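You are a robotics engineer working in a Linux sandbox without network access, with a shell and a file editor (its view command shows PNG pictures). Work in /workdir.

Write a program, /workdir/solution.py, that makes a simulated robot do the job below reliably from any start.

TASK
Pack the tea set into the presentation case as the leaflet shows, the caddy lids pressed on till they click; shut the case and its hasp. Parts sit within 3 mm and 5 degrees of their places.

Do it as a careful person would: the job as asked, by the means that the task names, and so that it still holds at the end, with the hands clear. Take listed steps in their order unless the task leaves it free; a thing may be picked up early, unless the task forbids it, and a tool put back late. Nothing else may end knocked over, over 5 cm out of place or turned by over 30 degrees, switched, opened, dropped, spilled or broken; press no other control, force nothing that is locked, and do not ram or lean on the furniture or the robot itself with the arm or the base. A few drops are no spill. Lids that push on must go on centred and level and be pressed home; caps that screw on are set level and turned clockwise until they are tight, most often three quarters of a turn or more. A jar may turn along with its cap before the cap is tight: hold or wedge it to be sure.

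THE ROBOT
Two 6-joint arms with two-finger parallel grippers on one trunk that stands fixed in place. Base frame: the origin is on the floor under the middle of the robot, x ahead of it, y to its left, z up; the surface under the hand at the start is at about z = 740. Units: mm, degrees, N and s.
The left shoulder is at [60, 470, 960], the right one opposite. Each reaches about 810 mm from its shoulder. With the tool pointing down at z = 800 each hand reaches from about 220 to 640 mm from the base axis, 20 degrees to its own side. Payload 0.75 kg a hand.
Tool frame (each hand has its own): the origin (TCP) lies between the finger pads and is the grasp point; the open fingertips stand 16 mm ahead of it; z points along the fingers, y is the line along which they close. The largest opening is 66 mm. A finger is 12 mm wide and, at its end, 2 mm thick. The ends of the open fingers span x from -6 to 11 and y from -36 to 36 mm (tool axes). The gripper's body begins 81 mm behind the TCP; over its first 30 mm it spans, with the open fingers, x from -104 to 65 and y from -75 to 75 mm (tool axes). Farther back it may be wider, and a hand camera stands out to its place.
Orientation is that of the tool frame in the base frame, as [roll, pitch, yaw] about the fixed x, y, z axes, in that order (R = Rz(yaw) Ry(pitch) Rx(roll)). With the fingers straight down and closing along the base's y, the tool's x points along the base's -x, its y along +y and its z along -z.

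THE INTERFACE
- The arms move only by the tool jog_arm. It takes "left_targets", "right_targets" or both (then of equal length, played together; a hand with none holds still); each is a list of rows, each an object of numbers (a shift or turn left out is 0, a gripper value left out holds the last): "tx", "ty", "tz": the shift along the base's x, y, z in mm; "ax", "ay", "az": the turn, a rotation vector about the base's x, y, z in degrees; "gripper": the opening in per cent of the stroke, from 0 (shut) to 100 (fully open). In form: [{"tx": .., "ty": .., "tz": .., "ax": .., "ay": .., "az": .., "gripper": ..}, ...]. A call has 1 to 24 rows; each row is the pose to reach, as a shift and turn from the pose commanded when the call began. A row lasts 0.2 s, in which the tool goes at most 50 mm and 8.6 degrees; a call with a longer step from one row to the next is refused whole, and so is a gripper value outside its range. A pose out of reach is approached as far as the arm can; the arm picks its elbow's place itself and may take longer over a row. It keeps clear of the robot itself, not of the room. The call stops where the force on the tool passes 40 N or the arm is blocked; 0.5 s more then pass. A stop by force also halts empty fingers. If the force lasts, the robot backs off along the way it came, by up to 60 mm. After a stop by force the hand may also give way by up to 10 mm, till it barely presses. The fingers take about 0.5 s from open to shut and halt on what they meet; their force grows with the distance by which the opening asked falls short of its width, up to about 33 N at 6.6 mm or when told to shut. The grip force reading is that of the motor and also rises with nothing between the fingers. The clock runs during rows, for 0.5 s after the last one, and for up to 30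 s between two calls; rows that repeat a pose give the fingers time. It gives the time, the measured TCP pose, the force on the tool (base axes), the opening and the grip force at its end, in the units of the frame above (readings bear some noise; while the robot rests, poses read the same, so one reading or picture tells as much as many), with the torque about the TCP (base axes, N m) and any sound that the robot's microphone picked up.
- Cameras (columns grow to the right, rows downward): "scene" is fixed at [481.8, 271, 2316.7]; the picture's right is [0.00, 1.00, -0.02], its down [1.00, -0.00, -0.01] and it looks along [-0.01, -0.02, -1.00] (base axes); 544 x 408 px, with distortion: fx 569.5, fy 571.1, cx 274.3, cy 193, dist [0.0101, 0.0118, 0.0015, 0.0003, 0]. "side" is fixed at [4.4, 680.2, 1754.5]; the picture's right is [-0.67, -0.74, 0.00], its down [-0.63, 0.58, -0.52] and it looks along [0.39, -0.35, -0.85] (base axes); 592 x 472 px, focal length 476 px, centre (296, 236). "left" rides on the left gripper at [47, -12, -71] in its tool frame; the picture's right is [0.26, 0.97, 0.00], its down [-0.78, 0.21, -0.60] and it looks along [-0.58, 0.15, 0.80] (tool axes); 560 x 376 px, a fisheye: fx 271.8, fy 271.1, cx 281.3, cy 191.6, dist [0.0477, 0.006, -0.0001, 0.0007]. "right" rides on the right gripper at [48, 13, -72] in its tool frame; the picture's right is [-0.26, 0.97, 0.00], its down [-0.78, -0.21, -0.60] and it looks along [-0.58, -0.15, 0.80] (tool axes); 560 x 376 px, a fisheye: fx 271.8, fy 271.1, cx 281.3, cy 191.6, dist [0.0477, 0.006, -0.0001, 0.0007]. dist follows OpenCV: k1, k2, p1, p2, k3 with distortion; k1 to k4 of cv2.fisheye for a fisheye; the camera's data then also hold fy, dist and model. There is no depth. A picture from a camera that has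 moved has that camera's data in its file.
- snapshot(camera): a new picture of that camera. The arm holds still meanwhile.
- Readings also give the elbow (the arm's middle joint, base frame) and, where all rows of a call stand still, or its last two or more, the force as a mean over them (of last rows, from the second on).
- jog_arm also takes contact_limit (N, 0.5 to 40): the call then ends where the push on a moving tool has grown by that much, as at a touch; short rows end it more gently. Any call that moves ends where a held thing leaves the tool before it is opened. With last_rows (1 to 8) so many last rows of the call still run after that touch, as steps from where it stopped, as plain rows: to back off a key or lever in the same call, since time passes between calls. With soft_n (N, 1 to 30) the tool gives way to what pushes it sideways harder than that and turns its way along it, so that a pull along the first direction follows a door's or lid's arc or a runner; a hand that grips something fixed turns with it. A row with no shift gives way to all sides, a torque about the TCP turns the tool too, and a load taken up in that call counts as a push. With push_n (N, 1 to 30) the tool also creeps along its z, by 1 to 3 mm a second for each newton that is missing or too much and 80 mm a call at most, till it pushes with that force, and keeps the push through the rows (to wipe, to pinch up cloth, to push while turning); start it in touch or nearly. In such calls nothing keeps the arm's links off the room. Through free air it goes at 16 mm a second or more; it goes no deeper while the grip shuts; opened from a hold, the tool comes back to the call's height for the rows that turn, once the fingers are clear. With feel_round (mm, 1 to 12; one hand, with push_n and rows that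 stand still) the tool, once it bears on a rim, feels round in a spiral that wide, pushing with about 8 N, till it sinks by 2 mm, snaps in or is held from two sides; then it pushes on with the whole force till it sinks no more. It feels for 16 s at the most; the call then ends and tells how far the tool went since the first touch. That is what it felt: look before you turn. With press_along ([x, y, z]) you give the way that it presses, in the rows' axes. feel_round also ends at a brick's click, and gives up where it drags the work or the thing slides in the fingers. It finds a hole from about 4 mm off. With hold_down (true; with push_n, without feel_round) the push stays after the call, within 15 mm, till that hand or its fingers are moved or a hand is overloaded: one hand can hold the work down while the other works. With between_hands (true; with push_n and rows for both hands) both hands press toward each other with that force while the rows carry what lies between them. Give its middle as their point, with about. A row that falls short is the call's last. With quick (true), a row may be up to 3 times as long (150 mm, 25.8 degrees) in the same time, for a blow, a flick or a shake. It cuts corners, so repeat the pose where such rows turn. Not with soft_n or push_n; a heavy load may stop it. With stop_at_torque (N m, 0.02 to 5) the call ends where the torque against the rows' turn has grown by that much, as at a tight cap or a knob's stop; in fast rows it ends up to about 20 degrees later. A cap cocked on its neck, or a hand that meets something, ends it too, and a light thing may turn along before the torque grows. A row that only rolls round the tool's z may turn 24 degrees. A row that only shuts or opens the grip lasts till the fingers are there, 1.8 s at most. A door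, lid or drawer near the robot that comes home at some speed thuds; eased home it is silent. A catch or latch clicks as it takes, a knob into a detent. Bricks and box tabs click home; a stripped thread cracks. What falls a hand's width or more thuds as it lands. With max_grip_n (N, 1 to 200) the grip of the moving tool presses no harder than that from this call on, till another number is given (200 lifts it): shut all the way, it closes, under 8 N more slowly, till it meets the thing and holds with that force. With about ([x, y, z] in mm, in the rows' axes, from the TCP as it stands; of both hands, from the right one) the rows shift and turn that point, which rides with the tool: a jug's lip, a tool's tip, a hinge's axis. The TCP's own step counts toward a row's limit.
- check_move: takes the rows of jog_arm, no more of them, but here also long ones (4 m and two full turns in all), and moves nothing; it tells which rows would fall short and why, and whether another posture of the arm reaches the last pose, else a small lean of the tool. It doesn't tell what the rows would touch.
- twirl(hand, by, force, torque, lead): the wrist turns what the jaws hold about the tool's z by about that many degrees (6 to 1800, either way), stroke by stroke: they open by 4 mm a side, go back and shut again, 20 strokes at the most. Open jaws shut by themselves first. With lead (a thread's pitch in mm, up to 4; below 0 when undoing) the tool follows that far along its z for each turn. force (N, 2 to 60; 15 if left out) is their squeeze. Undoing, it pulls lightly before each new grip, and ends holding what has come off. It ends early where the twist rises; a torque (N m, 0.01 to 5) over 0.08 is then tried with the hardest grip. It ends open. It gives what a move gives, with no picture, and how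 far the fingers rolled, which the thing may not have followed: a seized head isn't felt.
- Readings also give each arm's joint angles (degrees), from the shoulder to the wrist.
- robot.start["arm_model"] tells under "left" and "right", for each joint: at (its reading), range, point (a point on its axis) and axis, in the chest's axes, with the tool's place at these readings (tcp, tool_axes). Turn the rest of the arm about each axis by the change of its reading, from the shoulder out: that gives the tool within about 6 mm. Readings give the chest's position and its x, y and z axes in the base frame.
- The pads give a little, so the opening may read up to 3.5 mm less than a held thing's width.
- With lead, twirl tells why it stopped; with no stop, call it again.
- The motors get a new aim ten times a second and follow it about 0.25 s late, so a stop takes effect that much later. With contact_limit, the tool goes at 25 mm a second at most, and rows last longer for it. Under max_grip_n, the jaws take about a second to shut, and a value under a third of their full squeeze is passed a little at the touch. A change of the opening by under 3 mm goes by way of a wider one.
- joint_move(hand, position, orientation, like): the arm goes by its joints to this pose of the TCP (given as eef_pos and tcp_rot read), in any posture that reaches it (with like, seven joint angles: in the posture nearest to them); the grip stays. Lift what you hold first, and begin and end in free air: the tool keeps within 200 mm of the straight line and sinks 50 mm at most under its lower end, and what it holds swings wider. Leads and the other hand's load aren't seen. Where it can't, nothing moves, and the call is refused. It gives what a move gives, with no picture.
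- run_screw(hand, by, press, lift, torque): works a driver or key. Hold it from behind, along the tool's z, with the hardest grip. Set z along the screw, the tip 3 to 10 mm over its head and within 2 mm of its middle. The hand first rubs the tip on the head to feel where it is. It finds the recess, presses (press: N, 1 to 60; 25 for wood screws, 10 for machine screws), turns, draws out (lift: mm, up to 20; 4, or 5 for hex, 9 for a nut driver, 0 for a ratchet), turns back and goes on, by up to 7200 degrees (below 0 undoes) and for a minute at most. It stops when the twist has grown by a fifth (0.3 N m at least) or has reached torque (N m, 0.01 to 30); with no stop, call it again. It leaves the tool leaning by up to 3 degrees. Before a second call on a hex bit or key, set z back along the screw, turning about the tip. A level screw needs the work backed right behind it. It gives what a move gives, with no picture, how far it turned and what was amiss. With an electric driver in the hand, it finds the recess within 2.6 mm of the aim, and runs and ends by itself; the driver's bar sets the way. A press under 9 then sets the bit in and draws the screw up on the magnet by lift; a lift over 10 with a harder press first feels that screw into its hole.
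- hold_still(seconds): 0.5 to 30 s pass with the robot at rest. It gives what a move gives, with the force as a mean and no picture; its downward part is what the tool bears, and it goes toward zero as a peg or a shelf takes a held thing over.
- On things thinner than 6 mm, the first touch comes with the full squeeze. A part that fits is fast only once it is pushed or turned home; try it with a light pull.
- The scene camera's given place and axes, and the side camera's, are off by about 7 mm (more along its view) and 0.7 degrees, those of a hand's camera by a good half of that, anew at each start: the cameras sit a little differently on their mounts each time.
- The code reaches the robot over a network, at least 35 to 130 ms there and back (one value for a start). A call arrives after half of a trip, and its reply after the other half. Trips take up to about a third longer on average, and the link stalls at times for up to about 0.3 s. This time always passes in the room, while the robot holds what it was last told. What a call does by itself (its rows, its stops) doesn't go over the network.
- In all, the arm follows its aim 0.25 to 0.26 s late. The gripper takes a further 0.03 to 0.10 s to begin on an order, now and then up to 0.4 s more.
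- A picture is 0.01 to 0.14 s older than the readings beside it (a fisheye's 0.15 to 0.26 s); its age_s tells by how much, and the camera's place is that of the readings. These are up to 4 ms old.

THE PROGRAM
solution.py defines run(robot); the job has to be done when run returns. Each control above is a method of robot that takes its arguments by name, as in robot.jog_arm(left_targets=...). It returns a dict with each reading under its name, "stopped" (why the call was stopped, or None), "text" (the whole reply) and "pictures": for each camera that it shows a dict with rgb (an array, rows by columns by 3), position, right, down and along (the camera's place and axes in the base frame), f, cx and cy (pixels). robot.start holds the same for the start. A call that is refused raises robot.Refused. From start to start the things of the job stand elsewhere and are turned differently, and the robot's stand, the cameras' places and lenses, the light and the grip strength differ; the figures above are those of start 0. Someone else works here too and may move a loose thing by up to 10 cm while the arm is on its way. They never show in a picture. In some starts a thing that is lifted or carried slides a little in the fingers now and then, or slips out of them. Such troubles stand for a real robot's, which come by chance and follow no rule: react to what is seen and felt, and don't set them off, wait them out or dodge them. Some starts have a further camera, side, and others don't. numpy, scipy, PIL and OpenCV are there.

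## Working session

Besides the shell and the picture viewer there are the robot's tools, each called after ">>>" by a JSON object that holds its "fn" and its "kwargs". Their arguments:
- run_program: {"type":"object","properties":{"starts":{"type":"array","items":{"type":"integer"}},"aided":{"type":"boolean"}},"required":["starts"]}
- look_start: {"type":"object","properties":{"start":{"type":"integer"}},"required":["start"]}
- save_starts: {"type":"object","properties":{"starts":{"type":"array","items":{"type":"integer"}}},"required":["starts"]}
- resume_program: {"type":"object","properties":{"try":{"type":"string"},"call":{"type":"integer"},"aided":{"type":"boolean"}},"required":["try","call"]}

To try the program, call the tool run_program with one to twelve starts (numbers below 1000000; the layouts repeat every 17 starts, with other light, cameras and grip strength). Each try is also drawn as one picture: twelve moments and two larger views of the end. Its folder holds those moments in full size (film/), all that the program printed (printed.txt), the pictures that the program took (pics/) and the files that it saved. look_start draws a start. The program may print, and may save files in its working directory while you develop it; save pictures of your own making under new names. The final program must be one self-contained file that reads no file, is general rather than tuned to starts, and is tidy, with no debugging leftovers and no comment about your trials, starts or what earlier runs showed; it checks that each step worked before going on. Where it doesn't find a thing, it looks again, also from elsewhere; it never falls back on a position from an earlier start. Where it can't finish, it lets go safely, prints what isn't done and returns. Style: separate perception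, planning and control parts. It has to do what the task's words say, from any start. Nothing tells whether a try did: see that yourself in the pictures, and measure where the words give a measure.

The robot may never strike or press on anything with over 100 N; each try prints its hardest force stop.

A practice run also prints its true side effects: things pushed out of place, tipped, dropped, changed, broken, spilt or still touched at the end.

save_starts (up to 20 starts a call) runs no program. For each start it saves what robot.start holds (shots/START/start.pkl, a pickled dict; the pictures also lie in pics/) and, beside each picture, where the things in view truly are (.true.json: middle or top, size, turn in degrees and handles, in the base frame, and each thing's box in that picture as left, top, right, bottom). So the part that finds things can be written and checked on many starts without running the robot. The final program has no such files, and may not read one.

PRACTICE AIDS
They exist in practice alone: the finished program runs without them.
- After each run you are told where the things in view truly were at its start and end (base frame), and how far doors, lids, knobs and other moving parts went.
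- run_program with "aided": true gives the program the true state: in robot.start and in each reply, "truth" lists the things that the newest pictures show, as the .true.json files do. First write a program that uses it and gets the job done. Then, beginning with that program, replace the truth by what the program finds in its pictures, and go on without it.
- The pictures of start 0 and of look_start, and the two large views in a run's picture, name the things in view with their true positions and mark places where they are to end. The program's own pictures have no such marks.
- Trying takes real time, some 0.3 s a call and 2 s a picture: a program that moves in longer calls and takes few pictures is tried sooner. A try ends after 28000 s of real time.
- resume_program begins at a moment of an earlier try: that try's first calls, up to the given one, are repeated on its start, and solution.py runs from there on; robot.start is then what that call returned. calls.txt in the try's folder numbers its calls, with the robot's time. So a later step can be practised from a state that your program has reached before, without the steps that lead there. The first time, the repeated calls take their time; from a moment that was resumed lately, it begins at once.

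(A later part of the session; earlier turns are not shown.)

```bash
cd /workdir; cat src/c_colour.py src/d_edges.py src/e_shapes.py
```

```text
# ======================================================================
# Perception: materials, told apart by their tint (log of red and of blue over green)
# ======================================================================

DARK, TABLE, GREY, BOARD, LINING, BAMBOO, BROWN, RED, RUST, GREEN, OLIVE, NAVY, CLOTH = range(13)

TINT_STREAKS = [
    (TABLE, (-0.22, -0.06), (-0.14, -0.04)), (GREY, (-0.04, 0.0), (0.04, -0.10)),
    (GREY, (-0.03, 0.0), (-0.03, 0.14)), (BOARD, (0.13, -0.25), (0.215, -0.37)),
    (LINING, (0.16, -0.52), (0.36, -1.30)), (BAMBOO, (0.24, -0.46), (0.37, -0.70)),
    (BROWN, (0.26, -0.16), (0.42, -0.52)), (BROWN, (0.42, -0.52), (0.54, -0.90)),
    (RED, (0.50, -0.02), (1.40, -0.08)), (RUST, (0.65, -0.38), (1.20, -0.42)),
    (GREEN, (-0.38, -0.24), (-0.95, -0.47)), (OLIVE, (-0.12, -0.52), (-0.60, -0.54)),
    (NAVY, (-0.07, 0.33), (-0.22, 0.65)), (CLOTH, (-0.27, 0.44), (-0.55, 0.70))]
TINT_STEP, TINT_SPAN = 0.01, 1.6


def material_table():
    axis = np.arange(-TINT_SPAN, TINT_SPAN, TINT_STEP) + TINT_STEP / 2
    tints = np.stack(np.meshgrid(axis, axis, indexing='ij'), -1)
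    distances = []
    for _, a, b in TINT_STREAKS:
        a, b = vec(*a), vec(*b)
        along = np.clip((tints - a) @ (b - a) / norm(b - a) ** 2, 0, 1)
        distances.append(np.linalg.norm(tints - a - along[..., None] * (b - a), axis=-1))
    return np.array([streak[0] for streak in TINT_STREAKS], np.uint8)[np.argmin(distances, 0)]


MATERIAL_OF_TINT = material_table()


def tint_cells(image):
    level = np.log(cv2.GaussianBlur(image, (0, 0), 0.5) + 3)
    cells = (level[..., [0, 2]] - level[..., [1]] + TINT_SPAN) / TINT_STEP
    return np.clip(cells, 0, len(MATERIAL_OF_TINT) - 1).astype(int)


def materials(image):
    cells = tint_cells(image)
    return np.where(image.max(2) < 16, DARK, MATERIAL_OF_TINT[cells[..., 0], cells[..., 1]]).astype(np.uint8)


def among(labels, kinds):
    table = np.zeros(256, bool)
    table[list(kinds)] = True
    return table[labels]


def white_balance(picture):
    """Gains that give the table top and the wooden boards their known tints."""
    image = np.asarray(picture['rgb'])[..., :3].astype(np.float32)
    cells = tint_cells(image)[image.max(2) > 45]
    counts = np.zeros(MATERIAL_OF_TINT.shape)
    np.add.at(counts, (cells[:, 0], cells[:, 1]), 1)
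    counts = cv2.GaussianBlur(counts, (0, 0), 1.5)
    span = 18

    def around(tint):
        i, j = (round((t + TINT_SPAN) / TINT_STEP) for t in tint)
        return counts[i - span:i + span + 1, j - span:j + span + 1]

    both = around((-0.17, -0.05)) * (around((0.17, -0.32)) + 0.1 * around((0.18, -0.6)))
    i, j = np.unravel_index(both.argmax(), both.shape)
    return np.exp(-vec(i - span + 0.5, 0, j - span + 0.5) * TINT_STEP)
# ======================================================================
# Perception: fitting the edges of a known shape to a picture
# ======================================================================

BRIGHTER = vec(0.4, 0.4, 0.2)
YELLOWER = vec(0.5, 0.5, -1.0)
BLUER = vec(-0.3, -0.7, 1.0)
REDDER = vec(1.0, -0.6, -0.4)
ANY_CHANGE = vec(0.0, 0.0, 0.0)
MIRROR = 1 << 15


class Edges:
    """Samples on a shape's edges: place, direction, outward side and how the colour changes outward.

    Where inside is not 0, its bits name the materials that have to end at the edge; a MIRROR may show any colour.
    """

    def __init__(self, point, tangent, outward, change, inside=0):
        self.point = np.atleast_2d(point)
        self.tangent, self.outward, self.change = (
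            np.broadcast_to(a, self.point.shape) for a in (tangent, outward, change))
        self.inside = np.broadcast_to(inside, len(self.point))

    def __len__(self):
        return len(self.point)

    def fields(self):
        return self.point, self.tangent, self.outward, self.change, self.inside

    def __getitem__(self, keep):
        return Edges(*(field[keep] for field in self.fields()))

    def placed(self, T):
        R = T[:3, :3].T
        return Edges(apply(T, self.point), self.tangent @ R, self.outward @ R, self.change, self.inside)

    @staticmethod
    def join(pieces):
        return Edges(*map(np.concatenate, zip(*(piece.fields() for piece in pieces))))

    @staticmethod
    def line(a, b, outward, change, count, inside=0):
        a, b = np.asarray(a, float), np.asarray(b, float)
        t = (np.arange(count)[:, None] + 0.5) / count
        return Edges(a + t * (b - a), unit(b - a), np.asarray(outward, float), change, inside)

    @staticmethod
    def circle(centre, radius, change, count=36):
        a = (np.arange(count) + 0.5) * 2 * np.pi / count
        radial = np.c_[np.cos(a), np.sin(a), 0 * a]
        return Edges(centre + radius * radial, np.c_[-np.sin(a), np.cos(a), 0 * a], radial, change)


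def bits(*kinds):
    return sum(1 << kind for kind in kinds)


def strength(step, change):
    """How much of the expected change a step in colour has; where any change will do, tint counts most."""
    unsigned = np.sqrt(np.maximum(3.0 * np.sum(step ** 2, -1) - 8.0 * step.mean(-1) ** 2, 0.0))
    return np.where(change.any(-1), np.sum(step * change, -1), unsigned)


def sample(image, pixels, border=0, method=cv2.INTER_LINEAR):
    shape = pixels.shape[:-1]
    flat = np.ascontiguousarray(pixels, np.float32).reshape(-1, 2)
    rows = -(-len(flat) // 1024) or 1
    padded = np.zeros((rows * 1024, 2), np.float32)
    padded[:len(flat)] = flat
    out = cv2.remap(image, padded.reshape(rows, 1024, 2), None, method, borderValue=(border,) * 4)
    return out.reshape((rows * 1024,) + image.shape[2:])[:len(flat)].reshape(shape + image.shape[2:])


class View:
    """A picture with its lens, the camera's pose and the pixels that show the robot's own fingers."""

    def __init__(self, picture, T=None, gains=(1.0, 1.0, 1.0)):
        self.lens = Lens(picture)
        self.raw = np.asarray(picture['rgb'])[..., :3]
        self.hidden = np.zeros(self.raw.shape[:2], np.uint8)
        if self.lens.fisheye:
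            black = (cv2.blur(self.raw.max(2), (3, 3)) < 4).astype(np.uint8)
            rows, columns = np.indices(black.shape)
            black[np.hypot(columns - self.lens.c[0], rows - self.lens.c[1]) < 0.5 * self.lens.width] = 0
            self.hidden = cv2.dilate(black, np.ones((13, 13), np.uint8))
        self.place(camera_pose(picture) if T is None else T)
        self.image = cv2.GaussianBlur(self.raw.astype(np.float32), (0, 0), 0.6) * np.float32(gains)
        self.labels = materials(self.image)

    def place(self, T):
        self.T, self.to_camera, self.eye = T, inverse(T), T[:3, 3]

    def project(self, points):
        return self.lens.project(apply(self.to_camera, points))

    def rays(self, pixels):
        return self.lens.rays(pixels) @ self.T[:3, :3].T

    def on_level(self, pixels, height):
        d = self.rays(pixels)
        return self.eye + d * ((height - self.eye[2]) / np.minimum(d[..., 2], -1e-3))[..., None]

    def shows(self, points):
        return sample(self.hidden, self.project(points), 1, cv2.INTER_NEAREST) == 0

    def scale_at(self, point):
        """Pixels per millimetre."""
        return self.lens.f[0] / max(norm(point - self.eye), 1.0)

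    def trace(self, edges):
        """Pixels of the edge samples and their outward normals in the picture."""
        p = edges.point
        uv, along, out = self.project(np.stack([p, p + 0.1 * edges.tangent, p + 0.1 * edges.outward]))
        t = unit(along - uv)
        n = np.c_[-t[:, 1], t[:, 0]]
        return uv, n * np.where(np.sum((out - uv) * n, 1) < 0, -1.0, 1.0)[:, None]

    def holds(self, pixels, inside):
        """Whether the pixels show one of the materials whose bits are set."""
        return (inside >> sample(self.labels, pixels, DARK, cv2.INTER_NEAREST)) & 1

    def match(self, edges, reach, hidden):
        """Finds the best step in colour within reach (pixels) of each sample, across the edge."""
        uv, n = self.trace(edges)
        visible = sample(hidden, uv, 1, cv2.INTER_NEAREST) == 0
        edges, uv, n = edges[visible], uv[visible], n[visible]
        t = np.c_[n[:, 1], -n[:, 0]]
        step = 0.5 if reach < 4 else 1.0
        s = np.arange(-math.ceil(reach / step) - 2, math.ceil(reach / step) + 3) * step
        line = uv[:, None] + n[:, None] * s[:, None]
        profile = sample(self.image, line + t[:, None] * vec(-0.8, 0.8)[:, None, None, None]).mean(0)
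        slope = (profile[:, 2:] - profile[:, :-2]) / (2 * step)
        d = strength(slope, edges.change[:, None])
        line, s, middle = line[:, 2:-2], s[2:-2], d[:, 1:-1]
        peak = (middle >= d[:, 2:]) & (middle > d[:, :-2]) & (middle > 2.0)
        peak &= sample(hidden, line, 1, cv2.INTER_NEAREST) == 0
        if edges.inside.any():
            within, beyond = self.holds(line + n[:, None] * vec(-2.2, 2.6)[:, None, None, None], edges.inside[:, None])
            peak &= ((within | (edges.inside >= MIRROR)[:, None]) > beyond) | (edges.inside == 0)[:, None]
        merit = np.where(peak, np.sqrt(np.abs(middle)) * np.exp(-0.7 * (s / reach) ** 2), 0.0)
        i, k = np.arange(len(uv)), merit.argmax(1)
        bend = np.minimum(d[i, k] - 2 * d[i, k + 1] + d[i, k + 2], -1e-6)
        offset = s[k] + step * np.clip(0.5 * (d[i, k] - d[i, k + 2]) / bend, -0.5, 0.5)
        return Matches(visible, uv + n * offset[:, None], n, merit[i, k] > 0)


class Matches:
    """Which samples of some edges are visible, and for these, where the picture has its edge."""

    def __init__(self, visible, pixel, normal, found):
        self.visible, self.pixel, self.normal, self.found = visible, pixel, normal, found

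    def misses(self, view, points):
        return np.sum((view.project(points) - self.pixel) * self.normal, -1)

    def normal_equations(self, view, points, pivot, width):
        """Robust least squares for a shift and a turn (radians) about the pivot; also how many samples agree."""
        points = points[self.visible]
        miss = self.misses(view, points + np.vstack([np.zeros(3), 0.05 * np.eye(3)])[:, None])
        slide = (miss[1:] - miss[0]).T / 0.05
        J = np.c_[slide, np.cross(points - pivot, slide)]
        weight = self.found / (1 + (miss[0] / (1.5 * width)) ** 2) ** 2 / (2.0 * width) ** 2
        leeway = np.maximum(0.9, 0.5 * view.lens.f[0] / np.linalg.norm(points - view.eye, axis=1))
        agreeing = np.sum(self.found * np.exp(-0.5 * (miss[0] / leeway) ** 2))
        return J.T @ (J * weight[:, None]), -J.T @ (weight * miss[0]), agreeing


class Fit:
    """A shape's pose, the information that the edges hold on it, and how many of them agree."""

    def __init__(self, T, information, agreeing, visible, total):
        self.T, self.information = T, information
        self.agreeing, self.visible = agreeing, visible
        self.support = agreeing / max(visible, 1.0)
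        self.shown = visible / max(total, 1.0)


def spread(*sigmas):
    """Information matrix of independent errors."""
    return np.diag(1.0 / np.square(np.array(sigmas, float)))


def refine(outline, sights, T, prior, reaches, centre=None):
    """Moves a shape's pose T till its edges lie on those in the pictures.

    sights are (view, hidden pixels); outline(eye) gives the edges that show from the eye, in the shape's frame.
    prior is the information on the pose's shift and turn (base axes) from centre, which is T if left out.
    """
    centre = T if centre is None else centre
    units = np.r_[np.ones(3), np.radians(np.ones(3))]
    for reach in reaches:
        width = max(0.45, 0.22 * reach)
        shapes = [outline(apply(inverse(T), view.eye)) for view, _ in sights]
        found = [view.match(edges.placed(T), reach, hidden) for (view, hidden), edges in zip(sights, shapes)]
        for _ in range(2):
            sums = [matches.normal_equations(view, apply(T, edges.point), T[:3, 3], width)
                    for (view, _), edges, matches in zip(sights, shapes, found)]
            information, pull, agreeing = (sum(terms) for terms in zip(*sums))
            information, pull = information * np.outer(units, units), pull * units
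            T = moved(T, np.linalg.solve(information + prior, pull + prior @ difference(centre, T)))
    return Fit(T, information, agreeing, sum(m.visible.sum() for m in found), sum(map(len, shapes)))

# ======================================================================
# Shapes: the case, the boards and the hand
# ======================================================================

TABLE_Z = 740.0
BOARD_HALF, BOARD_THICK = vec(165.0, 130.0), 8.0

# The case's frame lies on the table under its middle: x from the teapot to the caddies, y toward the hinge.
CASE_HALF, CASE_INNER, CASE_TOP, INSERT_TOP = vec(163.0, 103.0), vec(155.8, 95.8), 44.0, 39.8
WELLS = {'teapot': (-89.0, 51.8, 31.6, 31.0), 'pitcher': (12.2, 51.8, 27.5, 28.0),
         'red caddy': (73.2, 51.8, 22.2, 28.0), 'green caddy': (125.3, 51.8, 22.2, 28.0),
         'saucer 1': (-111.0, -25.3, 29.4, 8.0), 'saucer 2': (-37.0, -25.3, 29.4, 8.0),
         'saucer 3': (37.0, -25.3, 29.4, 8.0), 'saucer 4': (111.0, -25.3, 29.4, 8.0)}
TEAPOT_SLOT, TEAPOT_SLOT_HALF = (-149.0, -33.0), 8.3
SCOOP_SLOT_HALF, SCOOP_SLOT, SCOOP_SLOT_DEPTH = 56.4, (-92.0, -63.0), 6.0
HINGE, LID_OPEN, LID_DEPTH, LID_HOLLOW = vec(0.0, 106.0, 45.0), 100.0, 45.0, 35.0
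HASP_HINGE, HASP_LENGTH, HASP_HALF = vec(0.0, -105.0, 56.0), 41.0, 11.0


def box_points(low, high, steps=1):
    """Corners of a box, with further points along its edges."""
    t = np.linspace(0, 1, steps + 1)
    grid = np.stack(np.meshgrid(t, t, t, indexing='ij'), -1).reshape(-1, 3)
    return low + grid[np.sum((grid == 0) | (grid == 1), 1) >= 2] * (np.asarray(high) - low)


def box_distance(points, low, high):
    d = np.maximum(low - points, points - high)
    return np.linalg.norm(np.maximum(d, 0.0), axis=-1) + np.minimum(d.max(-1), 0.0)


def crosses_box(T, box, eyes, points, margin=0.0):
    """For each eye and point, whether the line between them runs through the box."""
    a, b = apply(inverse(T), eyes)[..., None, :], apply(inverse(T), points)
    d = b - a + 1e-9
    first, second = (box[0] - margin - a) / d, (box[1] + margin - a) / d
    enter, leave = np.minimum(first, second).max(-1), np.maximum(first, second).min(-1)
    return (enter < leave) & (leave > 0) & (enter < 1)


CASE_BOX = (vec(-CASE_HALF[0], -CASE_HALF[1], 0.0), vec(*CASE_HALF, CASE_TOP))
LID_BOX = (vec(-CASE_HALF[0], -CASE_HALF[1], CASE_TOP), vec(*CASE_HALF, CASE_TOP + LID_DEPTH))
HASP_BOX = (HASP_HINGE - vec(HASP_HALF, HASP_LENGTH, 5.0), HASP_HINGE + vec(HASP_HALF, 0.0, 3.0))


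def case_distance(points):
    hollow = box_distance(points, vec(*-CASE_INNER, INSERT_TOP), vec(*CASE_INNER, 200.0))
    return np.maximum(box_distance(points, *CASE_BOX), -hollow)


def lid_distance(points):
    hollow = box_distance(points, vec(*-CASE_INNER, -200.0), vec(*CASE_INNER, CASE_TOP + LID_HOLLOW))
    return np.minimum(np.maximum(box_distance(points, *LID_BOX), -hollow), box_distance(points, *HASP_BOX))


def board_distance(points):
    return box_distance(points, vec(*-BOARD_HALF, -20.0), vec(*BOARD_HALF, BOARD_THICK))


def lid_pose(angle):
    """Takes points of the shut lid, in the case's frame, to their places with the lid open by that angle."""
    return turned_about(pose(), HINGE, turn([-angle, 0.0, 0.0]))


def case_outline(eye):
    """The edges of the case's lower half that show from the eye."""
    pieces = []

    def line(a, b, outward, change, count):
        pieces.append(Edges.line(a, b, outward, change, count))

    for axis in (0, 1):
        for sign in (1, -1):
            n = np.eye(3)[axis] * sign
            half = np.eye(3)[1 - axis] * (CASE_INNER[1 - axis] - 6)
            inner, outer = n * CASE_INNER[axis], n * CASE_HALF[axis]
            lining = inner + UP * (INSERT_TOP if eye @ n < CASE_INNER[axis] else CASE_TOP)
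            line(lining - half, lining + half, n, -YELLOWER, 24)
            if axis == 0 or sign < 0:
                outline = outer + UP * (CASE_TOP if eye @ n < CASE_HALF[axis] else 0.0)
                line(outline - half, outline + half, n, -BLUER, 24)
    for name, (x, y, radius, depth) in WELLS.items():
        centre = vec(x, y, INSERT_TOP)
        rim = Edges.circle(centre, radius, BRIGHTER, 28)
        whole = (np.abs(rim.outward[:, 1]) > 0.35) | (name != 'teapot')
        facing = np.sum((eye - rim.point) * rim.outward, 1) < 0
        pieces.append(rim[whole & (facing | (depth > 12))])
    y = WELLS['teapot'][1]
    for x, inward in zip(TEAPOT_SLOT, (1, -1)):
        line(vec(x, y - 5, INSERT_TOP), vec(x, y + 5, INSERT_TOP), vec(-inward, 0, 0), BRIGHTER, 3)
        for sign in (1, -1):
            a = vec(x + 2 * inward, y + sign * TEAPOT_SLOT_HALF, INSERT_TOP)
            line(a, a + vec(20 * inward, 0, 0), vec(0, sign, 0), BRIGHTER, 4)
    return Edges.join(pieces)


def board_outline(eye):
    pieces = []
    for axis in (0, 1):
        for sign in (1, -1):
            n = np.eye(3)[axis] * sign
            half = np.eye(3)[1 - axis] * (BOARD_HALF[1 - axis] - 4)
            middle = n * BOARD_HALF[axis] + UP * (BOARD_THICK if eye @ n < BOARD_HALF[axis] else 0.0)
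            pieces.append(Edges.line(middle - half, middle + half, n, -YELLOWER, 30))
    return Edges.join(pieces)


# Corners of a finger as its camera sees it, in tool axes, with y counted outward from the pad's face.
FINGER_FAR_TIP, FINGER_NEAR_TIP, FINGER_OUTER_TIP = vec(-1.2, 0.05, 15.9), vec(6.1, 0.1, 15.9), vec(8.6, 2.35, 15.9)
FINGER_FAR_ROOT, FINGER_OUTER_ROOT = vec(-19.3, 5.0, -35.0), vec(14.8, 15.0, -14.0)
FINGER_SILHOUETTE = np.array([FINGER_FAR_TIP, FINGER_NEAR_TIP, FINGER_OUTER_TIP, (16.0, 17.5, -20.0),
                              (16.0, 34.0, -24.0), (20.0, 42.0, -36.0), (20.0, 60.0, -70.0),
                              (0.0, 60.0, -110.0), (-40.0, 0.0, -110.0), (-30.0, 2.0, -62.0), FINGER_FAR_ROOT])

# Sections of a finger (z, least and most x, inner and outer y), and boxes of the hand's body.
FINGER_SECTIONS = np.array([(16, -1.2, 8.6, 0, 2.4), (8, -4.5, 10, 0.3, 5), (0, -7.5, 11, 0.5, 8), (-10, -12, 13.5, 1, 12),
                            (-21, -17.5, 16, 2, 16), (-33, -24, 19, 3, 20), (-46, -31, 22, 4, 25), (-64, -23, 17, 4, 25)])
HAND_BOXES = [((-22, -77, -97), (18, 77, -74), 7), ((-120, -24, -138), (-66, 24, -95), 2),
              ((18, -25, -90), (60, 25, -70), 2), ((-45, -25, -135), (12, 25, -97), 1)]
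HAND_BOUNDS = (-125, -80, -240), (65, 80, 20)
PAD_X = 3.0


def on_finger(points, sign, gap):
    return points * vec(1, sign, 1) + vec(0, sign * gap / 2, 0)


def finger_outline(gap):
    pieces = []
    for sign in (1, -1):
        for a, b, begin, end, outward, count in (
                (FINGER_FAR_TIP, FINGER_FAR_ROOT, 0.08, 0.9, (-1, -sign, 0), 24),
                (FINGER_FAR_TIP, FINGER_NEAR_TIP, 0.15, 0.85, (0, -sign, 1), 8),
                (FINGER_OUTER_TIP, FINGER_OUTER_ROOT, 0.06, 1.2, (1, sign, 0), 20)):
            a, b = on_finger(a, sign, gap), on_finger(b, sign, gap)
            pieces.append(Edges.line(a + begin * (b - a), a + end * (b - a), outward, BRIGHTER, count))
    return Edges.join(pieces)


def hand_balls(gap):
    """Points on the hand with the room (mm) that each needs."""
    finger = np.array([(x, y, z, 0.06 * (16 - z)) for z, low, high, inner, outer in FINGER_SECTIONS
                       for x, y in ((low, inner), (high, inner), (low, outer), (high, outer))])
    balls = [np.c_[on_finger(finger[:, :3], sign, gap), finger[:, 3]] for sign in (1, -1)]
    for low, high, steps in HAND_BOXES:
        balls.append([(x, y, z, 7.0) for x in np.linspace(low[0], high[0], 2 + (steps == 2))
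                      for y in np.linspace(low[1], high[1], steps + 1) for z in (low[2], high[2])])
    return np.vstack(balls + [[(-8, 0, -150, 48), (0, 0, -200, 48)]])
```

```bash
cd /workdir; cat src/e_turned.py src/f_layout.py
```

```text
# ======================================================================
# Shapes: the parts of the tea set. A part's frame lies in the middle of its foot, z along its axis.
# ======================================================================

CHINA, STEEL, WOOD, KNOB = bits(GREY), bits(GREY, DARK) | MIRROR, bits(BROWN), bits(NAVY, CLOTH)
RED_PAINT, GREEN_PAINT = bits(RED, RUST, BROWN), bits(GREEN, OLIVE)


class Turned:
    """A round part.

    profile: (radius, height, materials from there up) of its outside; rings: (radius, height, change of colour, kind)
    of further edges; tilts: how it can come to rest; grip: (height, depth in the fingers) at which it is held;
    holds: (shift along x, azimuth) of the ways to hold it.
    """
    round, holds = True, [(0.0, azimuth) for azimuth in range(0, 360, 15)]

    def __init__(self, name, profile, rings, tilts, grip):
        self.name, self.rings, self.tilts, self.grip = name, rings, tilts, grip
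        self.profile = np.array([row[:2] for row in profile], float)
        self.skins = np.array([row[2] for row in profile])
        self.radius, self.height = self.profile.max(0)
        self.span = self.radius
        self.width = 2 * float(self.radius_at(grip[0]))
        self.middle = vec(0, 0, self.height / 2)
        a = (np.arange(36) + 0.5) * 2 * np.pi / 36
        self.radial = np.c_[np.cos(a), np.sin(a), 0 * a]
        self.body = (self.profile[:, None, :1] * self.radial[::2] + self.profile[:, None, 1:] * UP).reshape(-1, 3)
        self.hulls = [self.body]

    def radius_at(self, heights):
        return np.interp(heights, self.profile[:, 1], self.profile[:, 0], left=0.0, right=0.0)

    def distance(self, points):
        h = points[..., 2]
        side = np.hypot(points[..., 0], points[..., 1]) - np.interp(h, self.profile[:, 1], self.profile[:, 0])
        end = np.maximum(-h, h - self.height)
        return np.hypot(np.maximum(side, 0), np.maximum(end, 0)) + np.minimum(np.maximum(side, end), 0)

    def pierced(self, eye, points, front_only):
        """Whether the lines of sight to the points run through the part."""
        d = unit(points - eye)
        level = (self.profile[:, 1] - points[:, 2:]) / np.where(np.abs(d[:, 2:]) < 1e-3, 1e-3, d[:, 2:])
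        nearest = -np.sum(points[:, :2] * d[:, :2], 1) / (np.sum(d[:, :2] ** 2, 1) + 1e-9)
        t = np.c_[level, nearest[:, None] * vec(0.15, 0.5, 1.0)]
        q = points[:, None] + t[..., None] * d[:, None]
        limit = np.c_[np.broadcast_to(self.profile[:, 0], level.shape), self.radius_at(q[:, -3:, 2])]
        inside = np.hypot(q[..., 0], q[..., 1]) < limit - 0.06
        return np.any(inside & (t < -0.3) if front_only else inside, 1)

    def silhouette(self, eye):
        r, h = self.profile.T
        count = len(self.radial)
        radial = np.tile(self.radial, (len(r), 1))
        points = np.repeat(r, count)[:, None] * radial + np.repeat(h, count)[:, None] * UP
        pieces = [Edges(points, np.c_[-radial[:, 1], radial[:, 0], radial[:, 2]], radial, ANY_CHANGE,
                        np.repeat(self.skins | np.roll(self.skins, 1) * (h > 0), count))
                  [(np.repeat(r, count) > 16.8) | (np.arange(len(points)) % 2 == 0)]]
        away, toward = math.hypot(eye[0], eye[1]) + 1e-6, math.atan2(eye[1], eye[0])
        for k in np.flatnonzero(np.diff(h) > 2.5):
            cosine = (r[k] + (eye[2] - h[k]) * (r[k + 1] - r[k]) / (h[k + 1] - h[k])) / away
            for sign in (1, -1) if abs(cosine) < 1 else ():
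                out = bearing(math.degrees(toward + sign * math.acos(cosine)))
                a, b = r[k] * out + h[k] * UP, r[k + 1] * out + h[k + 1] * UP
                seen = math.sqrt(max(norm(b - a) ** 2 - float((b - a) @ unit(a - eye)) ** 2, 0.0))
                if seen > 2.1:
                    pieces.append(Edges.line(a, b, out, ANY_CHANGE, round(seen / 4), self.skins[k]))
        edges = Edges.join(pieces)
        edges = edges[~self.pierced(eye, edges.point, False)]
        outward = unit(np.cross(edges.tangent, edges.point - eye))
        from_axis = edges.point - UP * np.clip(edges.point[:, 2:], 1.0, self.height - 1.0)
        sign = np.sign(np.sum(outward * from_axis, 1))
        return Edges(edges.point, edges.tangent, outward * sign[:, None], ANY_CHANGE, edges.inside)

    def outline(self, eye):
        pieces = [self.silhouette(eye)]
        for radius, height, change, kind in self.rings:
            ring = Edges.circle(height * UP, radius, change, 28)
            if kind == 'mouth':
                opening = ring.point + (eye - ring.point) * (self.height - height) / max(eye[2] - height, 1e-3)
                clear = np.hypot(opening[:, 0], opening[:, 1]) < self.profile[-1, 0] - 1.5
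                pieces.append(ring[clear & (eye[2] > height + 15)])
            elif kind == 'knob':
                pieces.append(ball_edges(eye, height * UP, radius, change))
            else:
                facing = np.sum(ring.outward * unit(eye - ring.point), 1) > 0.25
                keep = facing & ~self.pierced(eye, ring.point, True) & ((eye[2] > height + 15) | (kind == 'band'))
                pieces.append(Edges(ring.point, ring.tangent, -UP, change)[keep])
        return Edges.join(pieces)


def ball_edges(eye, centre, radius, change):
    """The outline of a ball on a lid, as far as the lid does not hide it."""
    edges = Edges.circle(np.zeros(3), radius, change, 12).placed(pose(centre, turn_onto(UP, unit(eye - centre))))
    return edges[(edges.point[:, 2] > centre[2] - 0.6 * radius) & (eye[2] > centre[2])]


class Teapot(Turned):
    """A round body with a spout toward -x and a handle toward +x; these are (x, height, radius) along their middles."""
    round, holds = False, [(0.0, end + azimuth) for end in (0, 180) for azimuth in range(-30, 31, 15)]
    TUBES = (np.array([(-32, 19.5, 5.4), (-41, 23, 5.0), (-46, 33, 4.3), (-49, 41, 3.9), (-55, 46.5, 3.6)]),
             np.array([(29, 38.5, 3.2), (38, 40, 3.2), (46, 35, 3.2), (48.6, 27, 3.2), (46, 19, 3.2), (39, 15, 3.2),
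                       (32, 14, 3.2)]))
    TUBE_BOX = (vec(-58.0, -5.5, 11.0), vec(52.0, 5.5, 49.0))

    def __init__(self, *args):
        super().__init__(*args)
        self.hulls, self.span = [self.body, box_points(*self.TUBE_BOX)], 58.0

    def distance(self, points):
        return np.minimum(super().distance(points), box_distance(points, *self.TUBE_BOX))

    def outline(self, eye):
        pieces = []
        for tube in self.TUBES:
            knots = np.insert(tube, 1, 0.0, 1)
            samples = np.concatenate([knots[:-1] + t * np.diff(knots, axis=0) for t in (0.25, 0.75)])
            along = np.tile(unit(np.diff(knots[:, :3], axis=0)), (2, 1))
            across = unit(np.cross(along, samples[:, :3] - eye))
            pieces += [Edges(samples[:, :3] + side * samples[:, 3:], along, side, ANY_CHANGE, CHINA)
                       for side in (across, -across)]
        tubes = Edges.join(pieces)
        return Edges.join([super().outline(eye), tubes[~self.pierced(eye, tubes.point, False)]])


class Scoop:
    """A trough along x, open at both ends."""
    name, round, tilts, grip = 'scoop', False, (0,), (7.0, 12.0)
    holds = [(x, azimuth) for x in (0.0, -8.0, 8.0, -16.0, 16.0) for azimuth in (0, 180)]
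    half_length, radius, inner, height, foot = 55.0, 12.8, 10.3, 10.0, 6.0
    width, span, middle = 2 * radius, 56.0, vec(0, 0, height / 2)

    def __init__(self):
        self.box = vec(-self.half_length, -self.radius, 0.0), vec(self.half_length, self.radius, self.height)
        self.body = np.array([(x, sign * y, z) for x in np.linspace(-1, 1, 23) * self.half_length for sign in (1, -1)
                              for y, z in ((self.foot, 0.0), (11.0, 3.5), (self.radius, self.height))])
        self.hulls = [self.body]

    def distance(self, points):
        return box_distance(points, *self.box)

    def outline(self, eye):
        pieces = []
        for sign in (1, -1):
            for y, change in ((self.radius, -BRIGHTER), (self.inner, BRIGHTER)):
                end = vec(self.half_length - 3, sign * y, self.height)
                pieces.append(Edges.line(end * vec(-1, 1, 1), end, vec(0, sign, 0), change, 16))
            end = vec(sign * self.half_length, self.foot, 2.0)
            pieces.append(Edges.line(end * vec(1, -1, 1), end, vec(sign, 0, 0), ANY_CHANGE, 6))
        return Edges.join(pieces)


def caddy(name, paint, change):
    return Turned(name, [(20.8, 0, paint | MIRROR), (21.0, 44, paint | MIRROR), (19.5, 44.1, STEEL), (19.3, 56.5, STEEL), (18.2, 58, STEEL)],
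                  [(18.4, 58, -BRIGHTER, 'rim'), (21.0, 42.4, change, 'band')], (0, 90), (37.0, 8.0))


def caddy_lid(name, paint):
    return Turned(name, [(21.2, 0, paint), (21.4, 13.1, paint), (20.7, 14, paint)],
                  [(21.0, 13.6, -BRIGHTER, 'rim')], (0,), (7.5, 11.0))


TEAPOT = Teapot('teapot', [(r, h, CHINA) for r, h in ((20, 0), (26.7, 7), (29.8, 14), (30, 22), (30, 30), (28.9, 38),
                                                       (23, 44), (23, 50))],
                [(19.5, 50, BRIGHTER, 'mouth'), (23, 50, -BRIGHTER, 'rim')], (0,), (32.0, 12.0))
PITCHER = Turned('pitcher', [(r, h, CHINA) for r, h in ((17.7, 0), (17.7, 3), (25.6, 10.9), (25.8, 49), (25.8, 50))],
                 [(22.8, 50, BRIGHTER, 'mouth'), (25.9, 49.6, -BRIGHTER, 'rim')], (0, 90, 180), (38.0, 8.0))
INFUSER = Turned('infuser', [(r, h, STEEL) for r, h in ((16, 0), (17, 31), (22.8, 31.1), (23, 33))],
                 [(15.7, 33, BRIGHTER, 'mouth'), (23, 33, -BRIGHTER, 'rim')], (0, 80, 180), (32.0, 11.0))
SIEVE = Turned('sieve', [(r, h, CHINA) for r, h in ((18, 0), (21.5, 7), (27.2, 12), (28.1, 18), (28, 19))],
               [(25.4, 19, BRIGHTER, 'mouth'), (28, 18.6, -BRIGHTER, 'rim')], (0, 180), (16.0, 9.0))
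POT_LID = Turned('teapot lid', [(14, 0, CHINA), (14, 7, CHINA), (22.7, 7.1, CHINA), (23.1, 8.9, CHINA),
                                (5, 14, KNOB), (6.5, 19.5, KNOB), (4.5, 23.5, KNOB)],
                 [(6.0, 19.0, -BLUER, 'knob')], (0, 38), (19.5, 12.0))
RED_CADDY, GREEN_CADDY = caddy('red caddy', RED_PAINT, REDDER), caddy('green caddy', GREEN_PAINT, vec(-0.6, 1, -0.4))
RED_LID, GREEN_LID = caddy_lid('red lid', RED_PAINT), caddy_lid('green lid', GREEN_PAINT)
SAUCER = Turned('saucer', [(27.6, 0, WOOD), (28.1, 13.2, WOOD), (27.9, 13.8, WOOD)],
                [(14.5, 4.8, ANY_CHANGE, 'mouth'), (28, 13.5, -BRIGHTER, 'rim')], (0,), (10.0, 12.0))
CUP = Turned('cup', [(r, h, CHINA) for r, h in ((12.3, 0), (12.3, 3), (16.5, 7.1), (20.8, 14), (22.9, 23), (25, 33.5),
                                                (24.9, 34))],
             [(22.6, 34, BRIGHTER, 'mouth'), (25, 33.6, -BRIGHTER, 'rim')], (0, 63, 180), (32.5, 7.0))
SCOOP = Scoop()

TEA_SET = {TEAPOT: 1, PITCHER: 1, INFUSER: 1, SIEVE: 1, POT_LID: 1, RED_CADDY: 1, GREEN_CADDY: 1, RED_LID: 1,
           GREEN_LID: 1, SAUCER: 4, CUP: 4, SCOOP: 1}


class Part:
    """One thing of the set, at a pose; merit tells how well the pictures bore that out; place is where it is packed."""

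    def __init__(self, shape, T, merit=0.0):
        self.shape, self.T, self.merit, self.place = shape, T, merit, None

    @property
    def middle(self):
        return apply(self.T, self.shape.middle)

    @property
    def tilt(self):
        return angle_between(self.T[:3, 2], UP)

    def hulls(self):
        return [apply(self.T, hull) for hull in self.shape.hulls]

# ======================================================================
# Perception: the table, the boards and the case in the overhead picture
# ======================================================================

class Chart:
    """A grid on a level plane over the table."""
    low, cell, shape = vec(120.0, -1000.0), 4.0, (230, 500)

    def __init__(self, view, height):
        self.view, self.height = view, height
        self.points = self.point(np.moveaxis(np.indices(self.shape), 0, -1))
        self.labels = sample(view.labels, view.project(self.points), GREY, cv2.INTER_NEAREST)

    def point(self, index):
        xy = self.low + self.cell * np.asarray(index)
        return np.concatenate([xy, np.full(xy.shape[:-1] + (1,), self.height)], -1)

    def stencil(self, centre, size, shapes):
        """Paints convex shapes, given as (points, label), as they would show in a square of the chart."""
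        canvas = np.full((2 * size + 1,) * 2, TABLE, np.uint8)
        eye = self.view.eye
        for points, label in shapes:
            flat = eye + (points - eye) * ((self.height - eye[2]) / (points[:, 2] - eye[2]))[:, None]
            cells = np.round((flat - centre)[:, 1::-1] / self.cell + size).astype(np.int32)
            cv2.fillConvexPoly(canvas, cv2.convexHull(cells), int(label))
        return canvas

    def search(self, near, reach, yaws, size, shapes, worth):
        """The pose near a point at which the shapes agree best; worth[painted label] scores each seen label."""
        reach = int(reach / self.cell)
        index = np.round((near[:2] - self.low) / self.cell).astype(int)
        centre = self.point(index)
        margin = size + reach
        seen = np.pad(self.labels, margin, constant_values=GREY)[
            index[0]:index[0] + 2 * margin + 1, index[1]:index[1] + 2 * margin + 1]
        gain = {label: np.float32([scores.get(k, 0.0) for k in range(CLOTH + 1)])[seen]
                for label, scores in worth.items()}
        best = (-np.inf, None)
        for yaw in yaws:
            T = pose([centre[0], centre[1], TABLE_Z], turn_z(yaw))
            painted = self.stencil(centre, size, shapes(T))
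            total = sum(cv2.matchTemplate(gain[label], np.float32(painted == label), cv2.TM_CCORR) for label in gain)
            shift = np.array(np.unravel_index(total.argmax(), total.shape)) - reach
            if total.max() > best[0]:
                best = (total.max(), shifted(T, np.r_[shift * self.cell, 0.0]))
        return best[1], best[0] * self.cell ** 2

    def densest(self, mask, width):
        density = cv2.GaussianBlur(np.float32(mask), (0, 0), width / self.cell)
        return self.point(np.unravel_index(density.argmax(), self.shape))


def spot_case(view, lid_angle):
    """The open case's rough pose in an overhead view, or None."""
    chart = Chart(view, TABLE_Z + INSERT_TOP)

    def shapes(T):
        lid = T @ lid_pose(lid_angle)
        painted = [(apply(T, box_points(*CASE_BOX)), NAVY),
                   (apply(T, box_points(vec(*-CASE_INNER, INSERT_TOP), vec(*CASE_INNER, INSERT_TOP))), LINING),
                   (apply(lid, box_points(*LID_BOX)), NAVY)]
        if apply(inverse(lid), view.eye)[2] < CASE_TOP:
            painted.append((apply(lid, box_points(vec(*-CASE_INNER, CASE_TOP), vec(*CASE_INNER, CASE_TOP))), BAMBOO))
        return painted

    outside = {TABLE: -1.0, BOARD: -0.5}
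    worth = {NAVY: {NAVY: 1.0, LINING: -1.0, **outside}, LINING: {LINING: 1.0, NAVY: -1.0, **outside},
             BAMBOO: {LINING: 0.5, NAVY: 0.5, **outside}}
    near = chart.densest(cv2.erode(np.uint8(among(chart.labels, (LINING, NAVY))), np.ones((5, 5))), 90.0)
    T, score = chart.search(near, 160.0, np.arange(0, 360, 8), 85, shapes, worth)
    T, score = chart.search(T[:3, 3], 24.0, heading(T[:3, 0]) + np.arange(-7, 8), 85, shapes, worth)
    return T if score > 25000 else None


def spot_boards(view):
    """Rough poses of the wooden boards in an overhead view, the left one first."""
    chart = Chart(view, TABLE_Z + BOARD_THICK)
    corners = box_points(vec(*-BOARD_HALF, BOARD_THICK), vec(*BOARD_HALF, BOARD_THICK))
    wood = cv2.erode(np.uint8(chart.labels == BOARD), np.ones((5, 5)))
    boards = []
    for _ in range(2):
        near, yaws = chart.densest(wood, 80.0), np.arange(-40, 41, 4)
        for reach in (100.0, 16.0):
            T, score = chart.search(near, reach, yaws, 60, lambda T: [(apply(T, corners), BOARD)],
                                    {BOARD: {BOARD: 1.0, TABLE: -2.0}})
            near, yaws = T[:3, 3], heading(T[:3, 0]) + np.arange(-3, 3.1, 0.5)
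        wood[np.all(np.abs(apply(inverse(T), chart.points)[..., :2]) < BOARD_HALF + 60, -1)] = 0
        if score > 15000:
            boards.append(T)
    return sorted(boards, key=lambda T: -T[1, 3])


def spot_leaflet(view):
    """The corners of the largest bright, grey patch on the table in an overhead view, or None."""
    chart = Chart(view, TABLE_Z)
    brightness = sample(view.image @ np.float32(BRIGHTER), view.project(chart.points))
    table = np.median(brightness[chart.labels == TABLE])
    paper = np.uint8((chart.labels == GREY) & (brightness > 1.35 * table) & (chart.points[..., 0] > 550))
    paper = cv2.morphologyEx(cv2.morphologyEx(paper, cv2.MORPH_CLOSE, np.ones((3, 3))), cv2.MORPH_OPEN, np.ones((3, 3)))
    contours = cv2.findContours(paper, cv2.RETR_EXTERNAL, cv2.CHAIN_APPROX_SIMPLE)[0]
    hulls = [cv2.convexHull(contour) for contour in contours]
    hulls = [hull for hull in hulls if cv2.contourArea(hull) * chart.cell ** 2 > 25000]
    if not hulls:
        return None
    return chart.point(cv2.approxPolyDP(max(hulls, key=cv2.contourArea), 2.0, True)[:, 0, ::-1])
```

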